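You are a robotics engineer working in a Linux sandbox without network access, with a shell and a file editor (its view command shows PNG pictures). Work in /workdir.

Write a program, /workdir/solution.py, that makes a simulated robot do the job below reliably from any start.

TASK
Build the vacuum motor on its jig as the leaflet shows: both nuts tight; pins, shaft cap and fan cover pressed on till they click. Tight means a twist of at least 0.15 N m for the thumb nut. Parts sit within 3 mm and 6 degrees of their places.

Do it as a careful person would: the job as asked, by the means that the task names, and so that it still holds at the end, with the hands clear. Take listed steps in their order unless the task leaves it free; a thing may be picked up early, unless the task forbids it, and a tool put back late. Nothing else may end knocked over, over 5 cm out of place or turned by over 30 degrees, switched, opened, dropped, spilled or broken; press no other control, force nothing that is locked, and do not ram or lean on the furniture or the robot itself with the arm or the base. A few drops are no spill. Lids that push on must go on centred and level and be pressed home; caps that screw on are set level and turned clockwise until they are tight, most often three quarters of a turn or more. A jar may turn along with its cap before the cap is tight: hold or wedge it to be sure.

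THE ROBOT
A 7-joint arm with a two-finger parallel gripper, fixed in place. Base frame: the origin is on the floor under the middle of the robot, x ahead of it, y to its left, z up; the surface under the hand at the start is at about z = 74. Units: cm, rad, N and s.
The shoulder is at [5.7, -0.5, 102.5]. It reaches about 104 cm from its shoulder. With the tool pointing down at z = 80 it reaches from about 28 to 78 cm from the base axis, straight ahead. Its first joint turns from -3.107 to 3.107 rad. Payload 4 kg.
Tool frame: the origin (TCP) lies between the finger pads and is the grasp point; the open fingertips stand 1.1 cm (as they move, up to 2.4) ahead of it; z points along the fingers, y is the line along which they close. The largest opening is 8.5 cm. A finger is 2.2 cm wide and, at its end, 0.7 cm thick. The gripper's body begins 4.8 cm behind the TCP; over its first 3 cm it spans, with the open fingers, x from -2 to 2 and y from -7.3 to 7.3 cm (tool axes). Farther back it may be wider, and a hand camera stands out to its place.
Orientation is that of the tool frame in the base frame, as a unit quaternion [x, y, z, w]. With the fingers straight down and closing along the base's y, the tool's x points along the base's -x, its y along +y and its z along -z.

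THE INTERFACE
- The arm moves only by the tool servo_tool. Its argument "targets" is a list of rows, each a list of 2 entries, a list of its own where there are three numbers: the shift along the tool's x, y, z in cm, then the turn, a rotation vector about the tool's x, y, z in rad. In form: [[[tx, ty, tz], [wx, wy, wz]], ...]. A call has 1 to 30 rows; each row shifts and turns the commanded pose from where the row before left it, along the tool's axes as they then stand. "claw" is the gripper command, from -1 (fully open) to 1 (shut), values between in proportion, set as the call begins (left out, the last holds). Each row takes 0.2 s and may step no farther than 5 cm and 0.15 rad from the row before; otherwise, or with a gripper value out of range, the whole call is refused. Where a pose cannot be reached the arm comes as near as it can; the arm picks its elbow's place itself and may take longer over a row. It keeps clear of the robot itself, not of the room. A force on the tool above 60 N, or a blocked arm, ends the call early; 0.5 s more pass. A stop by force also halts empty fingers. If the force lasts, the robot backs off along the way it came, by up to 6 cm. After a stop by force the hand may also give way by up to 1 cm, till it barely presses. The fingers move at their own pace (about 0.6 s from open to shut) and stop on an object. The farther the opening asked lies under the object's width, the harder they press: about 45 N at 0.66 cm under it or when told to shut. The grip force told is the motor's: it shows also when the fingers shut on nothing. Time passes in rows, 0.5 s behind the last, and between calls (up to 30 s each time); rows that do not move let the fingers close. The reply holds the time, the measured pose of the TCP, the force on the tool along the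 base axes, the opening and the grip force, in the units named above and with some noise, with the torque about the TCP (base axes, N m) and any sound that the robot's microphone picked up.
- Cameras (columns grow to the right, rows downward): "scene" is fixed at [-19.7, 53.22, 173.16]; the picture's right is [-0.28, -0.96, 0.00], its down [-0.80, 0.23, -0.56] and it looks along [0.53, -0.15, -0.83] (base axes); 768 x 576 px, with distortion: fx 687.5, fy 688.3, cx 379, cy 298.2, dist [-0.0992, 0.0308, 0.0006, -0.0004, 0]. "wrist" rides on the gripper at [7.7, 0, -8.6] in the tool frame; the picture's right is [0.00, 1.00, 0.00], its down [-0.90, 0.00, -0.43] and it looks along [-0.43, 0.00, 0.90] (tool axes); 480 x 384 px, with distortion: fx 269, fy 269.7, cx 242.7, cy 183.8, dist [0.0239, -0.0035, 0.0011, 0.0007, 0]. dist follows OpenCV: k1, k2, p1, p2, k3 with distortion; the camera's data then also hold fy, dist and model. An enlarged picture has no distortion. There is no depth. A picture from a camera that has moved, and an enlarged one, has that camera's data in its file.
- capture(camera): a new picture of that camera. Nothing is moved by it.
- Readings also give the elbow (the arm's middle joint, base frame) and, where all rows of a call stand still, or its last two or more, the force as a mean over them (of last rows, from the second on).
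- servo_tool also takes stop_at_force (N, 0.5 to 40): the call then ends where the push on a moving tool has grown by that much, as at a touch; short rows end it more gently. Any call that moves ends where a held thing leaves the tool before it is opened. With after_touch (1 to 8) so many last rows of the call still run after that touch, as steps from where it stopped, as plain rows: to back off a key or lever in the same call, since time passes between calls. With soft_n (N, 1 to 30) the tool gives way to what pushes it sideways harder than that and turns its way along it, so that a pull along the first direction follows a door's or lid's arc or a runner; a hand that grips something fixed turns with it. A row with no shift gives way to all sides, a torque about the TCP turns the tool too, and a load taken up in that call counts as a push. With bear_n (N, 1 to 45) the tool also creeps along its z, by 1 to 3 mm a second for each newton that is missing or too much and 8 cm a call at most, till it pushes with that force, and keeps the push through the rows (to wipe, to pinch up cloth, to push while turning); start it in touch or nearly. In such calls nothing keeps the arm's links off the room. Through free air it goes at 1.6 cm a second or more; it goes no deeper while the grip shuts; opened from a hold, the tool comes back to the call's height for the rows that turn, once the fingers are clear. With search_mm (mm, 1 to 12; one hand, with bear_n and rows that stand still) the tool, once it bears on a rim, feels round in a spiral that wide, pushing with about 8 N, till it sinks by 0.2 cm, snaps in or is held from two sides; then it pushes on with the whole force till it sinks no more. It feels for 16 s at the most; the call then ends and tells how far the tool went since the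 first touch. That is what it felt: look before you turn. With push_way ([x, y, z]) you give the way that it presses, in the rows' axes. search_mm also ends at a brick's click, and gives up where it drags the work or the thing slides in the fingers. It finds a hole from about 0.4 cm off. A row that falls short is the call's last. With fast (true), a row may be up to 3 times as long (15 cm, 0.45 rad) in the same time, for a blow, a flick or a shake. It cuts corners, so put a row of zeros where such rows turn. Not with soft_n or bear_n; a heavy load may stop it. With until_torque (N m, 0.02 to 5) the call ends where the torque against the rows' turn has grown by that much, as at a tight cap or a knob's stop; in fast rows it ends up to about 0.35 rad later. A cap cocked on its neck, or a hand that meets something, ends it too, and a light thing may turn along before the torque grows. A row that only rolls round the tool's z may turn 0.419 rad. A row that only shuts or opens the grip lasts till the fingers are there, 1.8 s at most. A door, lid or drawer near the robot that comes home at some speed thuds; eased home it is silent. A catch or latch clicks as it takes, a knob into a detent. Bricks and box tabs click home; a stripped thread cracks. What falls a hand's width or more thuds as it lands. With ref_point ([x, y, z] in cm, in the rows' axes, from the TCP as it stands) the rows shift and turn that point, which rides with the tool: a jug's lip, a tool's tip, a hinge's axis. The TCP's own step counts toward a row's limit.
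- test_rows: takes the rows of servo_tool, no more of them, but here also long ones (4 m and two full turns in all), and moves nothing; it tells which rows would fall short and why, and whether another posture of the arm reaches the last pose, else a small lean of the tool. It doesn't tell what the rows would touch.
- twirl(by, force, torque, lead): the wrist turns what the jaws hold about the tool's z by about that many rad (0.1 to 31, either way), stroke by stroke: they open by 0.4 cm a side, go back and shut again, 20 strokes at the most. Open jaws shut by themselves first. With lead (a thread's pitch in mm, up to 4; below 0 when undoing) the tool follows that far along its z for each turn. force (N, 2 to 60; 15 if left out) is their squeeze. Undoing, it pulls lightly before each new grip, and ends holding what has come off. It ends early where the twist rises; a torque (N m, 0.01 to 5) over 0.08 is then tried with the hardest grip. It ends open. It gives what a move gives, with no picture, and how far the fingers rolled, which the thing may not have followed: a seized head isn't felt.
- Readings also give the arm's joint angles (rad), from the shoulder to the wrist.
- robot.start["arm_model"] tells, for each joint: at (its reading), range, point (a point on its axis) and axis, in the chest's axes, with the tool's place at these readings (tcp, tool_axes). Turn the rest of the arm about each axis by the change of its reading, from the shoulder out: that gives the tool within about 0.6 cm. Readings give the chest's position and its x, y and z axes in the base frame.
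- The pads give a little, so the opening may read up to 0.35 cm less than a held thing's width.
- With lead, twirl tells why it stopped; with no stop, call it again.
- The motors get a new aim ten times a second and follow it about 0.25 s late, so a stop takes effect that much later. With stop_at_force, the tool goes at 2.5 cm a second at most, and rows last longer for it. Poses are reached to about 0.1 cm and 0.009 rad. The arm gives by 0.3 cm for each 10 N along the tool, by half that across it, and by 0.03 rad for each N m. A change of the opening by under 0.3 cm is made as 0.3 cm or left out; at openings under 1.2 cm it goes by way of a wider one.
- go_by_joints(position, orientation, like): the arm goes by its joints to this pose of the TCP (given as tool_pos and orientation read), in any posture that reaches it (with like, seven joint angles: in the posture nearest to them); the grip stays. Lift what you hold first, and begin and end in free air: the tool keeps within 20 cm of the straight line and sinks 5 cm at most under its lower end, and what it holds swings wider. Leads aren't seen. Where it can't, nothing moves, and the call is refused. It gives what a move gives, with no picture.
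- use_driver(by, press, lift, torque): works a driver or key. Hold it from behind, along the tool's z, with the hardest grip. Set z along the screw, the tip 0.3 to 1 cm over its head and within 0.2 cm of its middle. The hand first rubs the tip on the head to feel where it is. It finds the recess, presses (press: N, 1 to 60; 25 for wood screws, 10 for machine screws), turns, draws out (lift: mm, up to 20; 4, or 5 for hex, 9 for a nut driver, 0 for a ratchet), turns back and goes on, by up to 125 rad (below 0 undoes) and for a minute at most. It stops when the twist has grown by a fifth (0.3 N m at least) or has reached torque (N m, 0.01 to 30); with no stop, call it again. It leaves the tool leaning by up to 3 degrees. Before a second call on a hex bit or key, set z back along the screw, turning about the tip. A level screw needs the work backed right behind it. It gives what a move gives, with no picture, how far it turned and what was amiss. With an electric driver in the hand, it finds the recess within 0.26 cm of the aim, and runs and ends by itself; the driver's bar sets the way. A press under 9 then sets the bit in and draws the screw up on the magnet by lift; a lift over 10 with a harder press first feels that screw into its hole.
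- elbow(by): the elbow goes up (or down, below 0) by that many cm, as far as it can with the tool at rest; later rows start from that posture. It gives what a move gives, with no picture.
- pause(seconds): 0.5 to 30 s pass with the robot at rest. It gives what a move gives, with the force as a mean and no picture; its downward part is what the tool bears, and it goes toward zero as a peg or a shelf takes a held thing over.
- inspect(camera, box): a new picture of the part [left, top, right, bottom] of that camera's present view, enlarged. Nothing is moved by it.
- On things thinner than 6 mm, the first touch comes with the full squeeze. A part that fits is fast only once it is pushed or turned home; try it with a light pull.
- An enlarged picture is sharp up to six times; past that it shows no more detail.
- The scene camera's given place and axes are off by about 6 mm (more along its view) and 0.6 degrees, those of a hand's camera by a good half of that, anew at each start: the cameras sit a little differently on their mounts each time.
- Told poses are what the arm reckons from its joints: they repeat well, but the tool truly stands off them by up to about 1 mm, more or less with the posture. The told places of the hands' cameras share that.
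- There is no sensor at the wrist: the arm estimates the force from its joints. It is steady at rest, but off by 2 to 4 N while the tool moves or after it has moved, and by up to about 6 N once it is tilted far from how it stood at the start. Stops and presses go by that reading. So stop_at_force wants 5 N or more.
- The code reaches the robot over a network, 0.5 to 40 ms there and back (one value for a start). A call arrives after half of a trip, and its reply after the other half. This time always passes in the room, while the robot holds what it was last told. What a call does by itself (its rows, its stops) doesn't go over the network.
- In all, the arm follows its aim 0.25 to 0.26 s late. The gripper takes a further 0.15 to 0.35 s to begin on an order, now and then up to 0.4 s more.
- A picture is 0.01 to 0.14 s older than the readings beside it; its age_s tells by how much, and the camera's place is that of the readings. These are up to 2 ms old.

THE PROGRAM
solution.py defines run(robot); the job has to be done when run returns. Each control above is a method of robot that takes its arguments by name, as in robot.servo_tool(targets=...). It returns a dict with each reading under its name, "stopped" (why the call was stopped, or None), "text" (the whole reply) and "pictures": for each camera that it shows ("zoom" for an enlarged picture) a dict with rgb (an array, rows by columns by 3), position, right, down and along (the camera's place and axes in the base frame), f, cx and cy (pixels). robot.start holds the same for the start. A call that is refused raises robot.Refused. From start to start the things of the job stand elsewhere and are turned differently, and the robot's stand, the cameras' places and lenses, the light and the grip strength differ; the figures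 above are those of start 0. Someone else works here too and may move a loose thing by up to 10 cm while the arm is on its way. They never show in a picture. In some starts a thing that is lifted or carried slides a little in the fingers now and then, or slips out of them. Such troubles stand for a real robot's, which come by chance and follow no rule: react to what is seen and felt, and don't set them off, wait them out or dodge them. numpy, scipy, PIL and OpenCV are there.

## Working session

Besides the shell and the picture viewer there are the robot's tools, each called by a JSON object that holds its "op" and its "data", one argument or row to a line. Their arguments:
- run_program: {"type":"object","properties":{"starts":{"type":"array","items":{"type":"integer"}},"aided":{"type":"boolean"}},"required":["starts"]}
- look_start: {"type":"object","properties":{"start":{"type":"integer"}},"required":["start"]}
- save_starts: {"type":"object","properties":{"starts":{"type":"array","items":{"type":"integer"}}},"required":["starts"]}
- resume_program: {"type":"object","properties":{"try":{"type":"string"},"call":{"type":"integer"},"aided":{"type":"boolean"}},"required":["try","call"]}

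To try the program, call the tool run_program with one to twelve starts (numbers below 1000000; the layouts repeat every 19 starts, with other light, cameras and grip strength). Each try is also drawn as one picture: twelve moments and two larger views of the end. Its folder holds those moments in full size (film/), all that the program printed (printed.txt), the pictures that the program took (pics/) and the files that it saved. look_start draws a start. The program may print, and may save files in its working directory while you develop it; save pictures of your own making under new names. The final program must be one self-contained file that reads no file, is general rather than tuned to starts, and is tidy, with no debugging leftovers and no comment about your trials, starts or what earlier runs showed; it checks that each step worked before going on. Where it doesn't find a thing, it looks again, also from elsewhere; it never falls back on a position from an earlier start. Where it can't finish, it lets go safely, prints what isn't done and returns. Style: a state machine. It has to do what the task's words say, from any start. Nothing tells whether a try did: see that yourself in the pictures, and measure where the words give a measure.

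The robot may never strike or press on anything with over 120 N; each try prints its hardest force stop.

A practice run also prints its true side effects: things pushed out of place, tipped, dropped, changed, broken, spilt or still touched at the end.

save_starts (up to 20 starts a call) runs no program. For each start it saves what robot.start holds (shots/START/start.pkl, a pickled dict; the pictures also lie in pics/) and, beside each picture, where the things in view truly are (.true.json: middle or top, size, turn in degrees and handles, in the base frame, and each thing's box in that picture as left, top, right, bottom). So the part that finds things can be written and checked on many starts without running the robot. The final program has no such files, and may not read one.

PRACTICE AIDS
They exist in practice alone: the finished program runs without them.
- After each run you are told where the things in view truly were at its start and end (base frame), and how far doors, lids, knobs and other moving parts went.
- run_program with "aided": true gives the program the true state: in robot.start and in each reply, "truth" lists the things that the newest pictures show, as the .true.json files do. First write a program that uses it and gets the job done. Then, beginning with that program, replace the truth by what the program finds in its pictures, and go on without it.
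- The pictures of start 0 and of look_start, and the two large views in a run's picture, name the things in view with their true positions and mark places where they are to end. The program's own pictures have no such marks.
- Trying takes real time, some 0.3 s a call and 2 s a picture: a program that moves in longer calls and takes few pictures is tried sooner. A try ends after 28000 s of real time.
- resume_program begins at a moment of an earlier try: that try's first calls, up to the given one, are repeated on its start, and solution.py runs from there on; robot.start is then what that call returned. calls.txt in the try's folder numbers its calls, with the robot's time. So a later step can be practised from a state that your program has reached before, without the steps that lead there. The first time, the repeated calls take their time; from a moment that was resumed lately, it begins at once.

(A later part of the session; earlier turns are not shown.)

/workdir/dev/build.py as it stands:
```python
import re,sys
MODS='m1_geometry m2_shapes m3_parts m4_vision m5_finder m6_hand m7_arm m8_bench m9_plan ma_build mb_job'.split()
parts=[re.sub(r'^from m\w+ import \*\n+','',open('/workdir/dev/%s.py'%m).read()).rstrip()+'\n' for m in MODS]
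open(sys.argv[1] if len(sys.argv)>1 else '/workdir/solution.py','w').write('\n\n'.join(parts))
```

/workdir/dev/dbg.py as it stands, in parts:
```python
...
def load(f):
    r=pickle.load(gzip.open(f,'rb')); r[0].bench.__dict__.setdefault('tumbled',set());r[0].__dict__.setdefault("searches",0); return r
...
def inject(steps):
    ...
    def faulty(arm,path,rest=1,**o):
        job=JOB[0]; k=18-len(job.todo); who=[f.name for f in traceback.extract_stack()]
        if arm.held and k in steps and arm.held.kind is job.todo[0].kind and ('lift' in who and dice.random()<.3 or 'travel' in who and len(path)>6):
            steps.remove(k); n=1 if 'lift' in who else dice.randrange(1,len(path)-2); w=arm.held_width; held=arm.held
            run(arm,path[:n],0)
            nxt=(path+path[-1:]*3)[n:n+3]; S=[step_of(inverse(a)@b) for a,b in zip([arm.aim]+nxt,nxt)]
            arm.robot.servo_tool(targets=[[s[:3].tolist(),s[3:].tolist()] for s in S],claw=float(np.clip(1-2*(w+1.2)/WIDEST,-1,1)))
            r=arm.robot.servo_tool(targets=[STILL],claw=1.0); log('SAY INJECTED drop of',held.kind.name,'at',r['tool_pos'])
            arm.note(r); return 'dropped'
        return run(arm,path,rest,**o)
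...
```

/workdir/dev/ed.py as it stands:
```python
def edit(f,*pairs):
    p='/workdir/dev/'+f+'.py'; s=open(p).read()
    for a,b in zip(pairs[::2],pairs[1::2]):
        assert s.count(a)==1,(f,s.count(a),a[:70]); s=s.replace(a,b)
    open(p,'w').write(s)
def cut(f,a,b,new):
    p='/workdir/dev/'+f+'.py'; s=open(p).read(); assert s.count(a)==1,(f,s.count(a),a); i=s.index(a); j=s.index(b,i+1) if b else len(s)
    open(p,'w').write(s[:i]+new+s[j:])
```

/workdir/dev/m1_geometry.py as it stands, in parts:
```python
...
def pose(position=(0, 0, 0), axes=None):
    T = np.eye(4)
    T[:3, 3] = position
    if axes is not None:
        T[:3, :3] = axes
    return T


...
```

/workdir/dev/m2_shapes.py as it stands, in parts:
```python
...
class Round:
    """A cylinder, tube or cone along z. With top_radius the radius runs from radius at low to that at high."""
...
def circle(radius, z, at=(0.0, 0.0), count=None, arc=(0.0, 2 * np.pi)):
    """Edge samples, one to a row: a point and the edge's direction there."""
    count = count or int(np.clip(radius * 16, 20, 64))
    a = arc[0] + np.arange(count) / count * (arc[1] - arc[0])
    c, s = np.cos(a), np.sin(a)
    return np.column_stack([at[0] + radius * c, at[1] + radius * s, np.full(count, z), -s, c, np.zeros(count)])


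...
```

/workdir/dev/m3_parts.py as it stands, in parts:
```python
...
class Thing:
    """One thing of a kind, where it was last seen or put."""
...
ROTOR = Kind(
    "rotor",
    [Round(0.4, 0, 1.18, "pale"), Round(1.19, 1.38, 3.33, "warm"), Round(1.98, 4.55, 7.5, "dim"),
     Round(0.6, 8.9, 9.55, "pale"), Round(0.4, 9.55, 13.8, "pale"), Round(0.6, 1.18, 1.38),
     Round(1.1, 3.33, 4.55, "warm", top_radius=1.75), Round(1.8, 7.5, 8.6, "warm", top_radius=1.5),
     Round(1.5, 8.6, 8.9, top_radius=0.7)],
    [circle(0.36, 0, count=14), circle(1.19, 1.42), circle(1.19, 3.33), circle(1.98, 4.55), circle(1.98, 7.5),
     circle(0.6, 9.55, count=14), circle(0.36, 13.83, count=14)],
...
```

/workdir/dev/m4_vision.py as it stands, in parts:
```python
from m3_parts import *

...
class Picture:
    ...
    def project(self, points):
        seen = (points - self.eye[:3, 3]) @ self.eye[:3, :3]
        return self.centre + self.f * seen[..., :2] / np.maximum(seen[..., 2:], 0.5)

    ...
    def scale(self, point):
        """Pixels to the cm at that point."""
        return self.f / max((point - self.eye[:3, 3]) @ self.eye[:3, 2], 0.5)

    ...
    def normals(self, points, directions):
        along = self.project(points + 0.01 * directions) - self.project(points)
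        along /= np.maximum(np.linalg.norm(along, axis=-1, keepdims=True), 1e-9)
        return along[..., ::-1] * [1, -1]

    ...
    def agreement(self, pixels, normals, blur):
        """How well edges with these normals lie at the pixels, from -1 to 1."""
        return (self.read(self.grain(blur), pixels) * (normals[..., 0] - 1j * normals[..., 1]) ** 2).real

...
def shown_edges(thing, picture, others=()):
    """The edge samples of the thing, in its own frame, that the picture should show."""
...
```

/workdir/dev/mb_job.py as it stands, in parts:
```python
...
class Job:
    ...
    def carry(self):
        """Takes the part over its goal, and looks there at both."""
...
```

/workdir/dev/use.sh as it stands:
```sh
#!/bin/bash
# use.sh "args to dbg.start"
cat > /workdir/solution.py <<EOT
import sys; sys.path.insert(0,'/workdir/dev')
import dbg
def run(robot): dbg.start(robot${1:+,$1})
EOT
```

View /tmp/v/f.png

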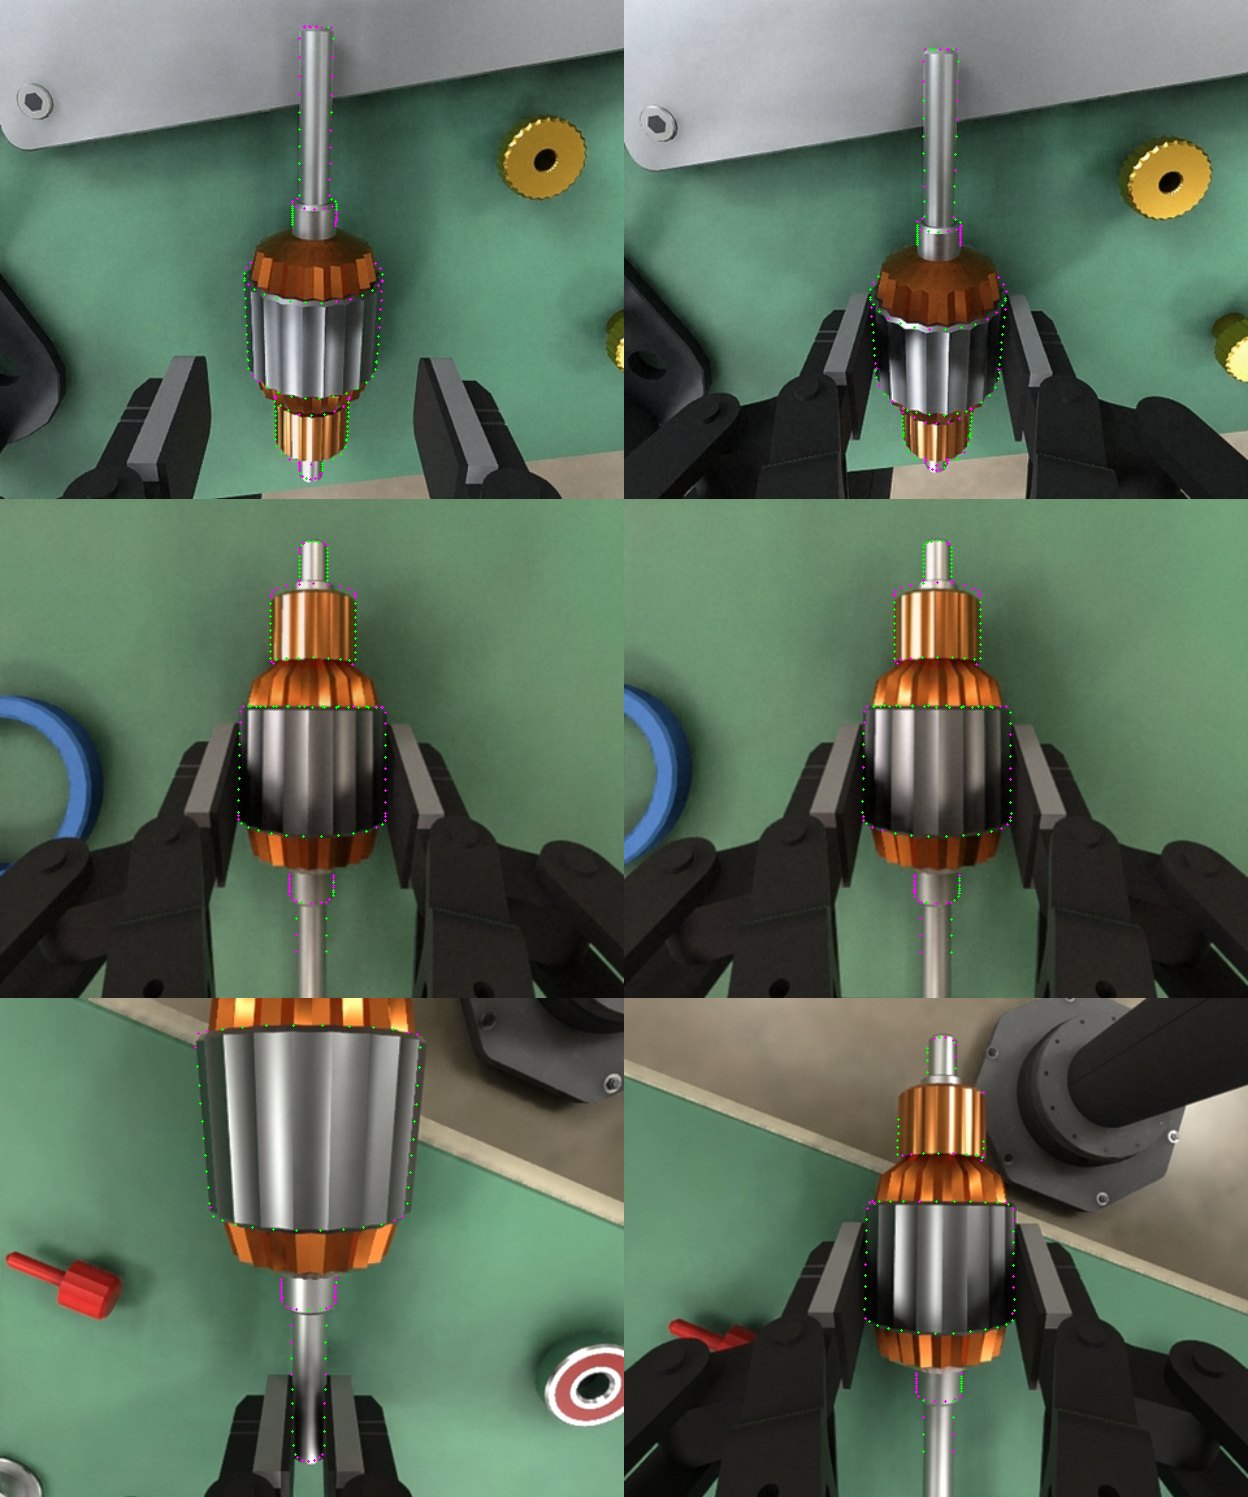

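```bash
cd /workdir/dev; cat > _t2.py <<'E'
from col2 import *
F=pickle.load(open('/tmp/rotorfits.pkl','rb'))
rings=[(0.36,0),(1.19,1.42),(1.19,3.33),(1.98,4.55),(1.98,7.5),(0.6,9.55),(0.36,13.83)]
dz=np.arange(-.25,.31,.05); dr=np.arange(-.1,.11,.05)
A={k:np.zeros((len(dz),len(dr))) for k in rings}; N=collections.Counter()
for f,who,b in F:
    thing,pictures,spread,others,about,r=pickle.load(open(f,'rb'))
    t=Thing(ROTOR,r[0]); p=pictures[-1]
    if b<.3 or abs(t.pose[2,2])>.5: continue
    E=shown_edges(t,p,others)
    for k in rings:
        e=E[(abs(E[:,2]-k[1])<.005)&(abs(E[:,5])<.1)&(abs(np.hypot(E[:,0],E[:,1])-k[0])<.01)]
        if not len(e): continue
        N[k]+=len(e)
        for i,z in enumerate(dz):
            for j,d in enumerate(dr):
                q=e[:,:3]*[1+d/k[0],1+d/k[0],1]+Z*z; pts=carry(t.pose,q); n=p.normals(pts,e[:,3:]@t.pose[:3,:3].T)
                A[k][i,j]+=p.agreement(p.project(pts),n,0.025*p.scale(pts.mean(0))).sum()
print(dz.round(2))
for k in rings:
    a=A[k]/N[k]; i,j=np.unravel_index(a.argmax(),a.shape); print(k,'best dz %.2f dr %.2f %.2f'%(dz[i],dr[j],a.max()),a[:,2].round(2))
E
./py _t2.py
```

```text
[-0.25 -0.2  -0.15 -0.1  -0.05 -0.    0.05  0.1   0.15  0.2   0.25  0.3 ]
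(0.36, 0) best dz -0.05 dr -0.10 0.54 [ 0.04  0.05  0.13  0.27  0.43  0.36  0.06 -0.25 -0.33 -0.34 -0.34 -0.33]
(1.19, 1.42) best dz 0.15 dr 0.00 0.57 [-0.08 -0.05  0.04  0.08  0.05  0.01  0.11  0.45  0.57  0.52  0.3  -0.04]
(1.19, 3.33) best dz -0.00 dr -0.05 0.45 [-0.48 -0.46 -0.41 -0.33  0.06  0.41  0.2   0.09  0.21  0.19  0.1   0.03]
(1.98, 4.55) best dz -0.00 dr 0.00 0.58 [-0.11 -0.1  -0.06  0.05  0.34  0.58  0.55  0.39 -0.04 -0.26 -0.31 -0.32]
(1.98, 7.5) best dz -0.00 dr -0.10 0.60 [-0.08 -0.06  0.01  0.26  0.48  0.53  0.41  0.19  0.03 -0.01 -0.02 -0.04]
(0.6, 9.55) best dz -0.00 dr 0.00 0.34 [-0.01 -0.    0.01  0.05  0.21  0.34  0.28  0.16 -0.01 -0.07 -0.08 -0.09]
(0.36, 13.83) best dz -0.05 dr 0.05 0.34 [-0.13 -0.12 -0.02  0.18  0.26  0.26  0.17  0.11  0.06  0.02  0.02  0.01]
```

```bash
cd /workdir/dev; cat > _e.py <<'E'
from ed import *
edit('m3_parts','Round(1.19, 1.38, 3.33, "warm")','Round(1.19, 1.56, 3.33, "warm")','Round(0.6, 1.18, 1.38)','Round(0.6, 1.18, 1.56)','circle(1.19, 1.42)','circle(1.19, 1.58)')
E
./py _e.py; cd ..; for r in 038 039 040 046; do for d in runs/${r}_*; do echo "$d: $(grep -c ': done' $d/log.txt) $(grep -h 'SAY' $d/log.txt | grep -v ': done' | cut -c5-75 | sed 's/INJECTED drop of/INJ/; s/the //g' | cut -c1-48 | head -14 | tr '\n' ';')"; done; done
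```

```text
runs/038_start32: 18 stator: stator doesn't show under fingers;upper bearing: bearing sits askew;upper bearing: bearing sits askew;The motor is built.;
runs/038_start33: 18 inlet seal: inlet seal sits askew;inlet seal: inlet seal sits askew;inlet seal: inlet seal sits askew;The motor is built.;
runs/038_start34: 18 first lock pin: arm does not get there;first lock pin: arm does not get there;first thumb nut: thumb nut isn't home;The motor is built.;
runs/038_start35: 18 stator: stator doesn't show under fingers;rotor: rotor left fingers;rotor: rotor left fingers;The motor is built.;
runs/038_start36: 0 end frame: end frame left fingers;end frame: end frame left fingers;end frame: end frame left fingers;end frame: end frame doesn't show anywhere;end frame: end frame doesn't show anywhere;end frame: end frame doesn't show anywhere;Not done: end frame, lower bearing, stator, roto;
runs/039_start37: 9 INJ end frame at [51.61, 29.17, 82.28];end frame: end frame left fingers;rotor: fingers did not get rotor;INJ rotor at [51.06, 10.22, 85.88];rotor: rotor left fingers;INJ lock pin at [30.09, 49.8, 89.71];first lock pin: lock pin left fingers;INJ bearing at [54.28, 21.41, 94.7];upper bearing: bearing left fingers;upper bearing: bearing sits askew;upper bearing: there is no way to move bearing;
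runs/039_start42: 16 INJ lock pin at [70.58, 8.96, 83.09];second lock pin: lock pin left fingers;INJ thumb nut at [59.37, 26.86, 95.6];first thumb nut: thumb nut left fingers;first thumb nut: thumb nut isn't home;INJ impeller at [51.68, 38.41, 95.41];impeller: impeller left fingers;INJ fan cover at [96.43, 19.52, 82.56];fan cover: fan cover left fingers;fan cover: fan cover doesn't show under fingers;fan cover: arm finds no way there;fan cover: arm finds no way there;fan cover: arm finds no way there;fan cover: arm finds no way there;
runs/039_start44: 2 lower bearing: bearing doesn't show anywhere;INJ stator at [39.33, 35.05, 94.24];stator: stator left fingers;stator: stator doesn't show anywhere;stator: stator doesn't show anywhere;stator: stator doesn't show anywhere;stator: stator doesn't show anywhere;stator: there is no way to move stator;stator: there is no way to move stator;Not done: stator, rotor, first brush holder, sec;
runs/039_start45: 3 rotor: rotor left fingers;rotor: rotor doesn't show anywhere;rotor: rotor doesn't show anywhere;rotor: rotor doesn't show anywhere;rotor: rotor doesn't show anywhere;rotor: rotor doesn't show anywhere;rotor: rotor doesn't show anywhere;Not done: rotor, first brush holder, second brus;
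runs/039_start55: 18 second lock pin: fingers did not get lock pin;first thumb nut: thumb nut isn't home;The motor is built.;
runs/039_start59: 18 first thumb nut: thumb nut isn't home;The motor is built.;
runs/040_start46: 18 second brush holder: brush holder doesn't show u;The motor is built.;
runs/040_start47: 18 The motor is built.;
runs/040_start50: 18 fan cover: fan cover sits askew;The motor is built.;
runs/040_start56: 18 end frame: spacer doesn't show under fingers;INJ bearing at [56.21, 25.09, 83.57];lower bearing: bearing left fingers;INJ brush holder at [50.94, 44.67, 82.29];first brush holder: brush holder left fingers;INJ bearing at [43.92, 13.22, 79.46];upper bearing: bearing left fingers;INJ spacer at [58.27, 27.9, 93.72];spacer: spacer left fingers;INJ shaft cap at [36.0, 44.98, 78.76];shaft cap: shaft cap left fingers;The motor is built.;
runs/040_start63: 14 INJ stator at [44.7, 30.13, 94.37];stator: stator left fingers;INJ brush holder at [29.92, 44.54, 83.39];second brush holder: brush holder left fingers;INJ fan bracket at [28.32, 59.21, 81.66];fan bracket: fan bracket left fingers;INJ collar at [46.35, 28.06, 94.7];collar: collar left fingers;collar: there is no way to move collar;collar: there is no way to move collar;collar: there is no way to move collar;collar: there is no way to move collar;collar: there is no way to move collar;Not done: collar, shaft cap, fan cover, inlet se;
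runs/040_start64: 18 INJ bearing at [63.59, 18.23, 93.95];upper bearing: bearing left fingers;INJ thumb nut at [57.94, 18.56, 92.68];first thumb nut: thumb nut left fingers;INJ spacer at [49.54, 17.27, 94.83];spacer: spacer left fingers;INJ fan cover at [80.87, 9.26, 109.91];fan cover: fan cover left fingers;The motor is built.;
runs/046_start100: 18 rotor: rotor left fingers;fan bracket: fan bracket doesn't show under fing;first thumb nut: thumb nut left fingers;first thumb nut: thumb nut isn't home;fan cover: fan cover left fingers;The motor is built.;
runs/046_start105: 18 end frame: shaft cap left fingers;stator: place isn't free;first thumb nut: thumb nut left fingers;first thumb nut: thumb nut isn't home;The motor is built.;
runs/046_start95: 18 second brush holder: brush holder doesn't show u;The motor is built.;
runs/046_start97: 18 end frame: fingers did not get lock pin;end frame: fingers did not get lock pin;first brush holder: brush holder left fingers;first brush holder: brush holder left fingers;first brush holder: there is no way to move brus;first brush holder: brush holder doesn't show un;second brush holder: fingers did not get brush h;The motor is built.;
runs/046_start98: 18 The motor is built.;
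runs/046_start99: 18 lower bearing: fingers did not get bearing;The motor is built.;
```

```bash
cd /workdir; grep -h CWD runs/046_start97/log.txt runs/040_start56/log.txt; ls /tmp/claim_* 2>/dev/null; rm -f /tmp/claim_*; dev/use.sh "drops={114:(0,3,8,14),115:(2,6,10,14,17),116:(1,3,9,13,15),117:(4,7,11,14,16),118:(2,5,9,12,17),119:(3,7,8,13,14)}"; cat solution.py; python dev/build.py /tmp/s.py; (cd /tmp; python -c "import s; print('ok')")
```

```text
CWD /workdir/runs/046_start97
CWD /workdir/runs/040_start56
import sys; sys.path.insert(0,'/workdir/dev')
import dbg
def run(robot): dbg.start(robot,drops={114:(0,3,8,14),115:(2,6,10,14,17),116:(1,3,9,13,15),117:(4,7,11,14,16),118:(2,5,9,12,17),119:(3,7,8,13,14)})
ok
```

{"op": "run_program", "data": {
  "starts": [114,115,116,117,118,119]
}}

```text
start 114: the program ran to its end; ended at 2205 s after 1049 calls; force stops 0; side effects: none; picture: runs/050_start114/film.png
truly, at the start (base frame, cm): end frame middle [25.2, 42.9, 79.8], turned -14.0 degrees; wound stator middle [13.8, 56.0, 76.3], turned -139.0 degrees; wound rotor middle [55.9, 0.4, 76.0], turned -8.0 degrees; fan bracket middle [23.2, 70.0, 75.5], turned -80.0 degrees; shaft spacer middle [35.6, 48.5, 74.5], turned -54.0 degrees; fan impeller middle [40.8, 56.9, 75.0], turned -44.0 degrees; flanged collar middle [48.6, 22.7, 74.5], turned -15.0 degrees; inlet seal middle [54.6, 43.1, 74.5], turned 122.0 degrees; motor bearing middle [35.4, 21.6, 74.4], turned 52.0 degrees; brush holder middle [29.1, 31.4, 74.7], turned 56.0 degrees; motor bearing middle [67.5, -3.2, 74.4], turned 170.0 degrees; brush holder middle [48.9, 46.7, 74.7], turned -140.0 degrees; shaft cap middle [62.3, 38.0, 74.7], turned 169.0 degrees; fan cover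 middle [80.7, 10.7, 76.7], turned -14.0 degrees; lock pin middle [67.4, 5.3, 74.6], turned -108.0 degrees; lock pin middle [54.7, 48.3, 74.6], turned 79.0 degrees
truly, at the end (base frame, cm): end frame middle [46.3, 35.0, 81.2], turned -45.0 degrees; wound stator middle [46.4, 35.1, 82.1], turned 136.0 degrees; wound rotor middle [46.3, 35.0, 82.9], turned 140.0 degrees; fan bracket middle [46.3, 35.0, 85.1], turned -45.0 degrees; fan impeller middle [46.3, 35.0, 88.8], turned -59.0 degrees; flanged collar middle [46.3, 35.0, 88.4], turned 81.0 degrees; inlet seal middle [46.3, 35.0, 90.3], turned 92.0 degrees; motor bearing middle [46.3, 35.0, 76.8], turned 50.0 degrees; brush holder middle [49.3, 32.0, 78.5], turned -44.0 degrees; brush holder middle [43.3, 37.9, 78.5], turned 136.0 degrees; shaft cap middle [46.3, 35.0, 89.9], turned 136.0 degrees; fan cover middle [46.3, 35.0, 88.2], turned 16.0 degrees; lock pin middle [49.7, 31.7, 79.4], turned -165.0 degrees; leaflet middle [71.6, 53.0, 87.3], turned -51.0 degrees

start 115: the program ran to its end; ended at 1501 s after 699 calls; force stops 0; side effects: none; picture: runs/050_start115/film.png
truly, at the start (base frame, cm): end frame middle [28.3, 40.0, 79.8], turned -49.0 degrees; wound stator middle [13.6, 50.6, 76.3], turned -73.0 degrees; wound rotor middle [56.9, 5.0, 76.0], turned 34.0 degrees; fan bracket middle [24.2, 69.9, 75.5], turned 68.0 degrees; shaft spacer middle [76.8, 3.4, 74.5], turned -178.0 degrees; fan impeller middle [47.5, 51.4, 75.0], turned 56.0 degrees; flanged collar middle [36.2, 31.6, 74.5], turned -143.0 degrees; inlet seal middle [59.9, 36.0, 74.5], turned -165.0 degrees; motor bearing middle [35.7, 24.6, 74.4], turned -170.0 degrees; brush holder middle [42.3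, 27.4, 74.7], turned -48.0 degrees; motor bearing middle [44.7, 19.5, 74.4], turned 39.0 degrees; brush holder middle [50.4, 16.5, 74.7], turned -133.0 degrees; shaft cap middle [70.2, 1.2, 74.7], turned -169.0 degrees; fan cover middle [81.3, 13.4, 76.7], turned -45.0 degrees; lock pin middle [90.5, 17.6, 74.6], turned 90.0 degrees; lock pin middle [73.3, 9.2, 74.6], turned -144.0 degrees
truly, at the end (base frame, cm): end frame middle [49.9, 31.4, 81.2], turned 135.0 degrees; wound stator middle [49.8, 31.5, 82.1], turned -45.0 degrees; wound rotor middle [49.8, 31.4, 82.9], turned -165.0 degrees; fan bracket middle [49.8, 31.5, 85.1], turned -46.0 degrees; shaft spacer middle [76.8, 3.4, 74.5], turned -178.0 degrees; fan impeller middle [47.5, 51.4, 75.0], turned 56.0 degrees; flanged collar middle [36.2, 31.6, 74.5], turned -143.0 degrees; inlet seal middle [33.0, 47.9, 74.5], turned 90.0 degrees; motor bearing middle [49.8, 31.4, 86.3], turned 151.0 degrees; motor bearing middle [49.8, 31.4, 76.8], turned -99.0 degrees; brush holder middle [52.7, 28.4, 78.5], turned -46.0 degrees; shaft cap middle [70.2, 1.2, 74.7], turned -169.0 degrees; fan cover middle [81.3, 13.4, 76.7], turned -45.0 degrees; lock pin middle [53.1, 28.1, 79.4], turned 30.0 degrees; thumb nut middle [25.5, 55.8, 75.1], turned -90.0 degrees; thumb nut middle [64.2, -2.2, 74.9], turned -92.0 degrees

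start 116: the program ran to its end; ended at 1990 s after 926 calls; force stops 0; side effects: none; picture: runs/050_start116/film.png
truly, at the start (base frame, cm): end frame middle [38.2, 25.4, 79.8], turned 121.0 degrees; wound stator middle [23.1, 38.2, 76.3], turned 134.0 degrees; wound rotor middle [73.0, -10.8, 76.0], turned 175.0 degrees; fan bracket middle [44.0, 57.2, 75.5], turned -154.0 degrees; shaft spacer middle [61.6, -3.8, 74.5], turned 125.0 degrees; fan impeller middle [49.8, 38.0, 75.0], turned -168.0 degrees; flanged collar middle [69.7, 1.3, 74.5], turned 13.0 degrees; inlet seal middle [74.2, 21.6, 74.5], turned -61.0 degrees; motor bearing middle [48.0, 16.0, 74.4], turned 5.0 degrees; brush holder middle [54.5, 6.9, 74.7], turned -153.0 degrees; motor bearing middle [79.4, 12.5, 74.4], turned -53.0 degrees; brush holder middle [66.2, 27.3, 74.7], turned 140.0 degrees; shaft cap middle [59.7, 11.6, 74.7], turned 128.0 degrees; fan cover middle [93.3, 7.1, 76.7], turned 93.0 degrees; lock pin middle [58.8, -6.6, 74.6], turned 169.0 degrees; lock pin middle [68.9, 5.5, 74.6], turned -55.0 degrees
truly, at the end (base frame, cm): end frame middle [56.9, 24.4, 81.2], turned -45.0 degrees; wound stator middle [57.0, 24.4, 82.1], turned 135.0 degrees; wound rotor middle [56.9, 24.4, 82.9], turned 93.0 degrees; fan bracket middle [56.9, 24.3, 85.1], turned 135.0 degrees; fan impeller middle [56.9, 24.3, 88.7], turned 92.0 degrees; flanged collar middle [56.9, 24.3, 88.3], turned 26.0 degrees; inlet seal middle [56.9, 24.4, 90.3], turned -60.0 degrees; motor bearing middle [56.9, 24.4, 76.8], turned 27.0 degrees; brush holder middle [59.9, 21.4, 78.5], turned -46.0 degrees; shaft cap middle [56.9, 24.3, 89.9], turned 27.0 degrees; fan cover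 middle [56.9, 24.3, 88.2], turned 118.0 degrees; lock pin middle [60.2, 21.0, 79.5], turned -166.0 degrees; leaflet middle [77.5, 42.4, 87.3], turned -47.0 degrees

start 117: the program ran to its end; ended at 1031 s after 523 calls; force stops 0; side effects: none; picture: runs/050_start117/film.png
truly, at the start (base frame, cm): end frame middle [41.1, 36.7, 79.8], turned 160.0 degrees; wound stator middle [30.7, 46.4, 76.3], turned -60.0 degrees; wound rotor middle [75.8, 37.0, 76.0], turned 43.0 degrees; fan bracket middle [38.5, 61.1, 75.5], turned 77.0 degrees; shaft spacer middle [66.1, 20.6, 74.5], turned 78.0 degrees; fan impeller middle [54.4, 49.4, 75.0], turned 136.0 degrees; flanged collar middle [68.4, 5.0, 74.5], turned -15.0 degrees; inlet seal middle [68.6, 41.4, 74.5], turned 4.0 degrees; motor bearing middle [59.1, 23.6, 74.4], turned -151.0 degrees; brush holder middle [47.4, 25.9, 74.7], turned -58.0 degrees; motor bearing middle [86.3, 20.1, 74.4], turned 60.0 degrees; brush holder middle [54.9, 19.5, 74.7], turned -50.0 degrees; shaft cap middle [72.3, 8.4, 74.7], turned -54.0 degrees; fan cover middle [101.8, 21.9, 76.7], turned 7.0 degrees; lock pin middle [59.2, 38.1, 76.0], turned -162.0 degrees; lock pin middle [79.8, 27.0, 74.6], turned 43.0 degrees
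truly, at the end (base frame, cm): end frame middle [60.4, 35.0, 81.2], turned 135.0 degrees; wound stator middle [60.4, 35.0, 82.1], turned -45.0 degrees; wound rotor middle [60.5, 35.1, 82.9], turned 22.0 degrees; fan bracket middle [38.5, 61.1, 75.5], turned 77.0 degrees; shaft spacer middle [66.1, 20.6, 74.5], turned 78.0 degrees; fan impeller middle [54.4, 49.4, 75.0], turned 136.0 degrees; flanged collar middle [68.4, 5.0, 74.5], turned -15.0 degrees; inlet seal middle [42.0, 47.9, 74.5], turned -23.0 degrees; motor bearing middle [60.4, 35.1, 76.8], turned 74.0 degrees; brush holder middle [57.5, 38.0, 78.5], turned 135.0 degrees; motor bearing middle [86.3, 20.1, 74.4], turned 60.0 degrees; brush holder middle [63.3, 32.0, 78.5], turned -45.0 degrees; shaft cap middle [72.3, 8.4, 74.7], turned -54.0 degrees; fan cover middle [101.8, 21.9, 76.7], turned 7.0 degrees; lock pin middle [64.5, 44.5, 74.6], turned -82.0 degrees; lock pin middle [57.1, 38.3, 79.4], turned -165.0 degrees

start 118: the program ran to its end; ended at 2027 s after 945 calls; force stops 0; side effects: none; picture: runs/050_start118/film.png
truly, at the start (base frame, cm): end frame middle [38.2, 24.1, 79.8], turned 42.0 degrees; wound stator middle [27.8, 36.6, 76.3], turned -23.0 degrees; wound rotor middle [82.3, -6.7, 76.0], turned -74.0 degrees; fan bracket middle [37.6, 55.9, 75.5], turned -96.0 degrees; shaft spacer middle [48.0, 12.3, 74.5], turned -172.0 degrees; fan impeller middle [49.7, 41.7, 75.0], turned -11.0 degrees; flanged collar middle [81.1, 8.8, 74.5], turned 94.0 degrees; inlet seal middle [66.4, 31.6, 74.5], turned 65.0 degrees; motor bearing middle [52.2, 15.3, 74.4], turned -6.0 degrees; brush holder middle [48.0, 19.9, 74.7], turned 45.0 degrees; motor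 bearing middle [71.3, 0.0, 74.4], turned -139.0 degrees; brush holder middle [68.9, 18.9, 74.7], turned -22.0 degrees; shaft cap middle [63.6, 2.6, 74.7], turned -165.0 degrees; fan cover middle [97.6, 19.8, 76.7], turned 71.0 degrees; lock pin middle [65.8, -1.3, 74.6], turned -62.0 degrees; lock pin middle [54.2, 40.0, 75.6], turned -12.0 degrees
truly, at the end (base frame, cm): end frame middle [56.9, 24.4, 81.2], turned -45.0 degrees; wound stator middle [57.0, 24.4, 82.1], turned -45.0 degrees; fan bracket middle [56.9, 24.4, 85.1], turned -45.0 degrees; fan impeller middle [56.9, 24.4, 88.7], turned -26.0 degrees; flanged collar middle [56.9, 24.4, 88.3], turned 120.0 degrees; inlet seal middle [56.9, 24.4, 90.3], turned 29.0 degrees; motor bearing middle [56.9, 24.4, 76.8], turned -133.0 degrees; brush holder middle [54.0, 27.4, 78.5], turned 135.0 degrees; brush holder middle [59.9, 21.5, 78.5], turned -45.0 degrees; shaft cap middle [56.9, 24.4, 89.9], turned -59.0 degrees; fan cover middle [56.9, 24.4, 88.2], turned 162.0 degrees; lock pin middle [53.6, 27.7, 79.4], turned -179.0 degrees; leaflet middle [75.9, 47.7, 87.3], turned -45.0 degrees

start 119: the program ran to its end; ended at 2110 s after 929 calls; force stops 0; side effects: none; picture: runs/050_start119/film.png
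truly, at the start (base frame, cm): end frame middle [40.3, 43.3, 79.8], turned -19.0 degrees; wound stator middle [44.9, 68.6, 76.3], turned -134.0 degrees; wound rotor middle [40.6, -5.2, 76.0], turned -63.0 degrees; fan bracket middle [70.9, 73.8, 75.5], turned 169.0 degrees; shaft spacer middle [67.9, 27.9, 74.5], turned -65.0 degrees; fan impeller middle [61.2, 54.5, 75.0], turned 4.0 degrees; flanged collar middle [41.0, 2.2, 74.5], turned 62.0 degrees; inlet seal middle [66.6, 21.3, 74.5], turned 177.0 degrees; motor bearing middle [71.6, -4.4, 74.4], turned 69.0 degrees; brush holder middle [34.2, 25.7, 74.7], turned 48.0 degrees; motor bearing middle [35.6, 11.9, 74.4], turned 85.0 degrees; brush holder middle [67.0, 37.6, 74.7], turned 55.0 degrees; shaft cap middle [60.9, 11.8, 74.7], turned 145.0 degrees; fan cover middle [55.0, -15.4, 76.7], turned 93.0 degrees; lock pin middle [53.4, 35.7, 76.0], turned 57.0 degrees; lock pin middle [37.6, 32.0, 74.6], turned -56.0 degrees
truly, at the end (base frame, cm): end frame middle [52.5, 32.0, 81.2], turned 90.0 degrees; wound stator middle [52.5, 31.9, 82.1], turned 90.0 degrees; wound rotor middle [52.6, 31.9, 82.9], turned 163.0 degrees; fan bracket middle [52.5, 31.9, 85.1], turned -90.0 degrees; fan impeller middle [52.6, 31.9, 88.7], turned -175.0 degrees; flanged collar middle [52.6, 31.9, 88.3], turned 103.0 degrees; inlet seal middle [52.6, 31.9, 90.3], turned -125.0 degrees; motor bearing middle [52.6, 32.0, 76.8], turned -57.0 degrees; brush holder middle [52.5, 36.2, 78.5], turned 91.0 degrees; shaft cap middle [52.6, 31.9, 89.9], turned -61.0 degrees; fan cover middle [52.5, 31.9, 88.2], turned 137.0 degrees; lock pin middle [52.5, 36.7, 79.4], turned -151.0 degrees
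```

```bash
cd /workdir; python dev/sm.py 050 | cut -c1-170
```

```text
== 050_start114 done 18 t 2204.7
missing [] way [] 
#68 INJECTED drop of end frame at [45.69, 34.83, 85.29]
#68 end frame: the end frame left the fingers
#70 search end frame] end frame 
#83+ go_by_j }
HUNT f0085_007 end frame 2.0 borne 0.72 [35.352 43.731 74.817] yaw 174.6 tilt 7.1 cpu 10
#94 end frame: the end frame doesn't show as it was taken
#106+ go_by_ }
HUNT f0108_015 end frame 2.0 borne 0.67 [23.959 45.055 73.997] yaw -120.5 tilt 0.4 cpu 8
#219 INJECTED drop of rotor at [50.24, 4.36, 83.59]
#219 rotor: the rotor left the fingers
#221 search rotor] rotor 
HUNT f0228_064 rotor 2.0 borne 0.53 [47.522 11.372 75.745] yaw -141.2 tilt 89.0 cpu 4
#279 brush holder -> mat cost 2.87 w 1.40 tilts 0 0 [48.9 46.8 74.7] [25.2 49.9 74. ] cpu 6.1
#350 lock pin -> mat cost 6.40 w 1.17 tilts 15 15 [54.7 48.3 74.6] [25.7 56.8 74.6] cpu 60.7
#530 INJECTED drop of fan bracket at [23.1, 69.78, 81.56]
#530 fan bracket: the fan bracket left the fingers
HUNT f0536_212 fan bracket 2.0 borne 0.86 [23.117 69.854 74.039] yaw 99.5 tilt 0.5 cpu 5
#666 second thumb nut: the thumb nut left the fingers
HUNT f0672_267 thumb nut 2.0 borne 0.24 [51.7 13.896 74.328] yaw -65.7 tilt 15.4 cpu 3
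#671 search second thumb nut] thumb nut 
HUNT f0680_269 thumb nut 2.0 borne 0.75 [51.693 15.19 75.671] yaw -135.9 tilt 178.8 cpu 5
#679 thumb nut -> mat cost 3.70 w 2.14 tilts 60 44 [51.7 15.2 74.8] [57.4 9.7 76.1] cpu 1.2
#691 second thumb nut: the fingers did not get the thumb nut
#696 thumb nut -> mat cost 5.12 w 2.14 tilts 0 0 [52.7 15. 74.8] [66. 4.5 75.7] cpu 4.9
HUNT f0716_280 thumb nut 2.0 borne 0.77 [65.977 4.601 75.645] yaw 4.0 tilt 179.4 cpu 5
#715 thumb nut -> mat cost 2.41 w 2.14 tilts 45 45 [66. 4.6 74.8] [59.6 5.2 75.6] cpu 0.6
HUNT f0741_288 thumb nut 2.0 borne 0.58 [59.658 5.322 75.167] yaw 119.2 tilt 97.1 cpu 5
#740 thumb nut -> mat cost 2.43 w 2.14 tilts 30 60 [60.1 4.6 75.1] [57. 9. 74.] cpu 0.7
#856 INJECTED drop of collar at [48.63, 22.73, 79.91]
#856 collar: the collar left the fingers
HUNT f0864_340 collar 2.0 borne 0.84 [48.61 22.672 73.89 ] yaw -85.8 tilt 0.8 cpu 5
#1046 The motor is built.
== 050_start115 done 10 t 1500.8
missing [] way ['brush holder'] 
#53 brush holder -> mat cost 2.03 w 5.80 tilts 0 0 [42.3 27.4 74.7] [33.1 53.5 74. ] cpu 3.3
#169 servo 3 t 335.4 [29.49, 47.43, 94.43] F [-1.4, 0.6, -0.4] o 6.97 q {'heard': 'thud'}
#170 INJECTED drop of stator at [29.54, 47.41, 94.39]
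#170 stator: the stator left the fingers
#172 search stator] stator 
HUNT f0179_043 stator 2.0 borne 0.60 [26.061 48.733 74.005] yaw -68.1 tilt 1.9 cpu 5
#305 lock pin -> mat cost 6.23 w 1.17 tilts 0 0 [73.3 9.3 74.6] [60.1 4.7 74.6] cpu 44.8
#317 INJECTED drop of lock pin at [66.1, 8.28, 82.68]
#317 first lock pin: the lock pin left the fingers
#319 search first lock pin] lock pin 
HUNT f0326_129 lock pin 2.0 borne 0.64 [75.284 10.863 74.599] yaw 26.6 tilt 92.3 cpu 4
#325 lock pin -> mat cost 7.77 w 1.17 tilts 15 15 [74.1 11.3 74.6] [61.3 6.2 74.6] cpu 51.5
#418 lock pin -> mat cost 7.77 w 2.60 tilts 30 30 [90.5 17.7 74.6] [60. 7.3 74.6] cpu 57.9
#586 servo 3 t 1116.6 [56.64, 33.05, 95.98] F [-0.4, 0.7, 0.4] o 3.32 q {'heard': 'thud'}
#587 INJECTED drop of thumb nut at [56.6, 33.05, 95.99]
#587 first thumb nut: the thumb nut left the fingers
#589 search first thumb nut] thumb nut 
HUNT f0596_246 thumb nut 2.0 borne 0.68 [60.214 35.768 75.589] yaw 143.6 tilt 178.7 cpu 5
#602 first thumb nut: there is no way to move the thumb nut
#607 first thumb nut: there is no way to move the thumb nut
#612 first thumb nut: there is no way to move the thumb nut
#617 first thumb nut: there is no way to move the thumb nut
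#620 inlet seal -> mat cost 4.35 w 0.92 tilts 15 15 [59.9 36.1 74.6] [33. 48. 74.] cpu 5.5
#630 first thumb nut: the fingers did not get the inlet seal
#634 inlet seal -> mat cost 2.71 w 0.92 tilts 1 0 [60.3 37. 74.7] [33. 48. 74.] cpu 1.8
#653 thumb nut -> mat cost 6.83 w 2.14 tilts 15 15 [60.2 35.9 74.9] [22.5 51. 75.7] cpu 2.6
HUNT f0673_276 thumb nut 2.0 borne 0.71 [22.522 51.105 75.612] yaw -1.7 tilt 178.8 cpu 5
#672 thumb nut -> mat cost 3.08 w 2.14 tilts 45 45 [22.5 51.1 74.8] [24.7 55.5 75.6] cpu 0.7
HUNT f0698_284 thumb nut 2.0 borne 0.49 [24.62 55.817 75.177] yaw -176.5 tilt 98.9 cpu 5
#699 Not done: first thumb nut, second thumb nut, spacer, impeller, collar, shaft cap, fan cover, inlet seal
== 050_start116 done 18 t 1989.8
missing [] way ['lock pin'] 
#57 lock pin -> mat cost 8.02 w 2.60 tilts 0 0 [68.9 5.4 74.6] [25.8 50.1 74.6] cpu 56.2
#109 INJECTED drop of bearing at [47.4, 16.63, 79.59]
#109 lower bearing: the bearing left the fingers
HUNT f0115_027 bearing 2.0 borne 0.87 [48.008 16.004 73.973] yaw -117.4 tilt 1.9 cpu 4
#129 lower bearing: the bearing left the fingers
#229 brush holder -> mat cost 2.72 w 5.80 tilts 0 0 [66.2 27.3 74.7] [35.8 44. 74. ] cpu 5.6
#474 INJECTED drop of bearing at [79.55, 12.51, 79.68]
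#474 upper bearing: the bearing left the fingers
HUNT f0480_207 bearing 2.0 borne 0.82 [79.402 12.451 74.046] yaw -117.3 tilt 2.2 cpu 4
#642 servo 3 t 1551.9 [55.53, 27.98, 95.42] F [0.0, 0.2, -2.0] o 4.76 q {'heard': 'thud'}
#643 INJECTED drop of impeller at [55.54, 27.95, 95.41]
#643 impeller: the impeller left the fingers
#645 search impeller] impeller 
HUNT f0652_271 impeller 2.0 borne 0.80 [51.862 35.376 75.023] yaw 74.2 tilt 9.9 cpu 2
#713 INJECTED drop of shaft cap at [59.62, 2.84, 82.46]
#713 shaft cap: the shaft cap left the fingers
#715 search shaft cap] shaft cap 
HUNT f0723_304 shaft cap 2.0 borne 0.80 [57.958 3.889 74.775] yaw 29.2 tilt 92.9 cpu 4
#753 shaft cap: the shaft cap left the fingers
HUNT f0761_321 shaft cap 2.0 borne 0.83 [63.199 1.569 74.775] yaw 118.3 tilt 92.9 cpu 4
#832 servo 1 t 1853.7 [86.27, 10.56, 102.58] F [0.7, 0.6, 0.0] o 0.07 q [0.1, 1.0, 0.0, 0.5, 0.0, 1.1, -0.1] stopped in row 6: the held thing left the tool; the commanded
#832 fan cover: the fan cover left the fingers
#834 search fan cover] fan cover 
HUNT f0841_353 fan cover 2.0 borne 0.91 [88.37 6.637 74.035] yaw -170.0 tilt 0.3 cpu 3
#925 The motor is built.
== 050_start117 done 7 t 1031.1
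missing [] way ['inlet seal', 'bearing', 'lock pin'] 
#49 lock pin -> mat cost 8.29 w 1.17 tilts 15 15 [59.2 38. 76.1] [23.8 53.7 74.6] cpu 46.1
#57 end frame: the fingers did not get the lock pin
#59 lock pin -> mat cost 8.45 w 1.17 tilts 15 15 [58.6 39. 76.1] [23.7 54.4 74.6] cpu 43.6
#79 bearing -> mat cost 1.97 w 2.47 tilts 0 0 [59.1 23.6 74.4] [63. 10.5 74. ] cpu 2.7
#96 inlet seal -> mat cost 4.00 w 0.92 tilts 30 30 [68.6 41.4 74.5] [42. 48. 74.] cpu 1.3
#207 rotor -> mat cost 6.99 w 3.96 tilts 15 15 [76.7 37.8 76. ] [19.4 68.2 76. ] cpu 4.5
#210 rotor: the rotor doesn't show under the fingers
#213 rotor -> mat cost 7.06 w 3.96 tilts 15 15 [76.7 37.8 76. ] [19.4 68.1 76. ] cpu 4.6
#257+ go_by_ }
#258 servo 1 t 517.8 [66.45, -9.76, 106.41] F [-0.3, -0.7, -0.5] o 1.81 q {'out of reach, approached as far as the arm can': 'row 1 (row 1: joint 6 at its end (1 is at th
#293 INJECTED drop of brush holder at [48.86, 23.62, 79.51]
#293 first brush holder: the brush holder left the fingers
HUNT f0299_115 brush holder 2.0 borne 0.86 [47.686 25.132 73.917] yaw -43.9 tilt 4.9 cpu 11
#429 servo 3 t 809.8 [56.88, 43.19, 94.1] F [-0.6, -1.4, -2.3] o 2.32 q {'heard': 'thud'}
#430 INJECTED drop of lock pin at [56.89, 43.21, 94.12]
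#430 second lock pin: the lock pin left the fingers
#432 search second lock pin] lock pin 
HUNT f0439_181 lock pin 2.0 borne 0.57 [65.743 44.662 74.587] yaw -80.9 tilt 90.0 cpu 5
#438 second lock pin: there is no way to move the lock pin
#442 second lock pin: there is no way to move the lock pin
#444 search second lock pin] lock pin 
HUNT f0451_188 lock pin 2.0 borne 0.62 [65.743 44.641 74.869] yaw 26.7 tilt 97.8 cpu 5
#450 second lock pin: there is no way to move the lock pin
#452 search second lock pin] lock pin 
HUNT f0466_193 lock pin 2.0 borne 0.00 [0. 0. 0.] yaw 0.0 tilt 0.0 cpu 0
#465 search second lock pin] lock pin 
HUNT f0477_196 lock pin 2.0 borne 0.67 [65.754 44.632 74.576] yaw -170.0 tilt 89.4 cpu 4
#476 second lock pin: there is no way to move the lock pin
#478 search second lock pin] lock pin 
HUNT f0488_199 lock pin 9.0 borne 0.64 [65.764 44.615 74.909] yaw 52.0 tilt 94.8 cpu 39
#510 second lock pin: the lock pin doesn't show anywhere
#513 search second lock pin] lock pin 
HUNT f0520_202 lock pin 2.0 borne 0.69 [65.763 44.631 74.67 ] yaw -26.5 tilt 93.6 cpu 5
#519 second lock pin: there is no way to move the lock pin
#522 Not done: second lock pin, fan bracket, upper bearing, first thumb nut, second thumb nut, spacer, impeller
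== 050_start118 done 18 t 2026.5
missing [] way ['brush holder'] 
#57 brush holder -> mat cost 2.09 w 1.40 tilts 0 0 [47.9 19.8 74.7] [22.6 51.5 74. ] cpu 3.4
#167 INJECTED drop of stator at [27.72, 36.63, 79.85]
#167 stator: the stator left the fingers
HUNT f0173_040 stator 2.0 borne 0.79 [27.777 36.66 73.996] yaw -21.8 tilt 0.9 cpu 6
#283 INJECTED drop of brush holder at [45.46, 36.87, 83.39]
#283 second brush holder: the brush holder left the fingers
#285 search second brush holder] brush holder 
HUNT f0292_109 brush holder 2.0 borne 0.89 [42.046 39.896 73.941] yaw 119.0 tilt 6.6 cpu 10
#496 INJECTED drop of bearing at [57.03, 24.51, 94.42]
#496 upper bearing: the bearing left the fingers
#501 search upper bearing] bearing 
HUNT f0509_222 bearing 2.0 borne 0.90 [66.052 17.928 74.085] yaw -117.6 tilt 1.9 cpu 4
#603+ go_by_ }
#604 servo 1 t 1290.2 [33.36, 19.57, 111.36] F [-0.8, 0.4, -3.4] o 3.24 q {'out of reach, approached as far as the arm can': 'row 5 (row 5: joint 6 at its end (1 is at th
#655 servo 3 t 1562.9 [53.15, 18.06, 94.72] F [0.1, -0.5, -0.1] o 2.88 q {'heard': 'thud'}
#656 INJECTED drop of spacer at [53.08, 18.07, 94.79]
#656 spacer: the spacer left the fingers
#658 search spacer] spacer 
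HUNT f0666_272 spacer 2.0 borne 0.90 [48.865 3.249 73.982] yaw -0.0 tilt 0.9 cpu 3
#813 fan cover -> mat cost 3.00 w 4.34 tilts 45 45 [97.6 19.7 76.7] [39. 43.5 74. ] cpu 1.2
#885 servo 3 t 1933.9 [61.43, 25.3, 96.28] F [-0.7, -1.2, -0.4] o 2.16 q {'heard': 'thud'}
#886 INJECTED drop of inlet seal at [61.41, 25.18, 96.25]
#886 inlet seal: the inlet seal left the fingers
#888 search inlet seal] inlet seal 
HUNT f0898_379 inlet seal 2.0 borne 0.83 [76.6 28.287 74.052] yaw 52.5 tilt 0.2 cpu 4
#943 The motor is built.
== 050_start119 done 18 t 2110.1
missing [] way ['thumb nut', 'lock pin'] 
#57 lock pin -> mat cost 6.91 w 1.17 tilts 0 0 [53.4 35.7 76. ] [62.8 -0.1 74.5] cpu 40.2
#74 thumb nut -> mat cost 2.28 w 2.14 tilts 15 15 [60.2 32.7 74.8] [67.5 6. 73.9] cpu 0.7
#123+ go_by_ }
#161 stator -> mat cost 6.14 w 5.80 tilts 14 14 [44.9 68.6 76.2] [42. 54. 73.9] cpu 4.4
#200 rotor -> mat cost 5.31 w 0.80 tilts 15 15 [40.7 -5.2 75.9] [ 77.3 -12.2 75.9] cpu 17.0
#212 INJECTED drop of rotor at [70.55, -22.53, 83.11]
#212 rotor: the rotor left the fingers
#214 search rotor] rotor 
HUNT f0221_072 rotor 2.0 borne 0.51 [ 76.768 -13.765 76.018] yaw -18.7 tilt 90.3 cpu 4
#295 brush holder -> mat cost 2.51 w 2.00 tilts 15 15 [67.1 37.5 74.6] [40.8 51.4 73.9] cpu 5.7
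#436 second lock pin: there is no way to move the lock pin
#439 second lock pin: there is no way to move the lock pin
#443 second lock pin: there is no way to move the lock pin
#445 search second lock pin] lock pin 
HUNT f0452_207 lock pin 2.0 borne 0.56 [51.006 11.67 79.487] yaw 172.3 tilt 176.7 cpu 5
#462 INJECTED drop of lock pin at [51.12, 11.59, 82.56]
#462 second lock pin: the lock pin left the fingers
HUNT f0468_214 lock pin 2.0 borne 0.54 [51.035 11.748 79.593] yaw -136.0 tilt 179.8 cpu 4
#515 fan bracket -> mat cost 5.97 w 3.54 tilts 60 60 [71. 73.8 75.4] [43.5 57. 73.9] cpu 36.6
#528 INJECTED drop of fan bracket at [53.96, 57.97, 89.57]
#528 fan bracket: the fan bracket left the fingers
#530 search fan bracket] fan bracket 
HUNT f0537_246 fan bracket 2.0 borne 0.79 [54.853 57.853 74.537] yaw -110.6 tilt 8.4 cpu 6
#708 INJECTED drop of impeller at [52.66, 31.96, 95.44]
#708 impeller: the impeller left the fingers
#713 search impeller] impeller 
HUNT f0721_338 impeller 2.0 borne 0.83 [64.992 35.05 73.962] yaw -169.9 tilt 0.3 cpu 3
#755 servo 3 t 1844.4 [46.24, 7.98, 95.37] F [-2.4, -0.4, 1.5] o 2.68 q {'heard': 'thud'}
#756 INJECTED drop of collar at [46.2, 7.94, 95.37]
#756 collar: the collar left the fingers
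#758 search collar] collar 
HUNT f0765_357 collar 2.0 borne 0.68 [43.972 4.894 74.075] yaw -35.9 tilt 4.4 cpu 4
#927 The motor is built.
```

```bash
cd /workdir; grep -n -E '^(STATE|PLAN|FIT|CHECK|SAY|HUNT|FOUND|INSERTED)' runs/050_start119/log.txt | sed -n '/STATE choose #41[0-9]/,/STATE search #446/p' | cut -c1-190 | sed 's/  */ /g' | head -60; grep -n 'STATE choose' runs/050_start119/log.txt | sed -n '12,22p'; ls runs/050_start117/states | tail -40 | tr '\n' ' '; ls runs/050_start115/states | tail -48 | tr '\n' ' '
```

```text
531:STATE choose #334 [first lock pin] brush holder 
644:STATE choose #405 [second lock pin] lock pin 
697:STATE choose #438 [second lock pin] lock pin 
706:STATE choose #441 [second lock pin] lock pin 
716:STATE choose #445 [second lock pin] lock pin 
720:STATE choose #448 [second lock pin] lock pin 
822:STATE choose #513 [fan bracket] lock pin 
859:STATE choose #533 [fan bracket] fan bracket 
911:STATE choose #559 [upper bearing] fan bracket 
976:STATE choose #597 [first thumb nut] bearing 
1036:STATE choose #635 [second thumb nut] thumb nut 
0372_plan.pkl 0383_carry.pkl 0387_insert.pkl 0393_check.pkl 0397_press.pkl 0411_check.pkl 0415_choose.pkl 0418_grasp.pkl 0418_plan.pkl 0427_carry.pkl 0430_recover.pkl 0432_retrace.pkl 0432_search.pkl 0435_choose.pkl 0439_plan.pkl 0439_recover.pkl 0440_choose.pkl 0443_plan.pkl 0443_recover.pkl 0444_choose.pkl 0444_search.pkl 0447_choose.pkl 0451_plan.pkl 0451_recover.pkl 0452_choose.pkl 0452_search.pkl 0462_choose.pkl 0466_search.pkl 0473_choose.pkl 0477_plan.pkl 0477_recover.pkl 0478_choose.pkl 0478_search.pkl 0512_recover.pkl 0513_choose.pkl 0513_search.pkl 0516_choose.pkl 0520_plan.pkl 0520_recover.pkl 0521_give_up.pkl 0584_carry.pkl 0587_recover.pkl 0589_retrace.pkl 0589_search.pkl 0592_choose.pkl 0596_choose.pkl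 0596_plan.pkl 0601_choose.pkl 0601_plan.pkl 0603_plan.pkl 0603_recover.pkl 0604_choose.pkl 0606_choose.pkl 0606_plan.pkl 0608_plan.pkl 0608_recover.pkl 0609_choose.pkl 0611_choose.pkl 0611_plan.pkl 0613_plan.pkl 0613_recover.pkl 0614_choose.pkl 0616_choose.pkl 0616_plan.pkl 0618_plan.pkl 0618_recover.pkl 0619_choose.pkl 0621_grasp.pkl 0621_plan.pkl 0630_recover.pkl 0631_choose.pkl 0635_grasp.pkl 0635_plan.pkl 0643_carry.pkl 0647_insert.pkl 0652_choose.pkl 0654_grasp.pkl 0654_plan.pkl 0662_carry.pkl 0664_insert.pkl 0669_choose.pkl 0673_grasp.pkl 0673_plan.pkl 0684_carry.pkl 0689_insert.pkl 0694_choose.pkl 0698_give_up.pkl 0698_plan.pkl 
```

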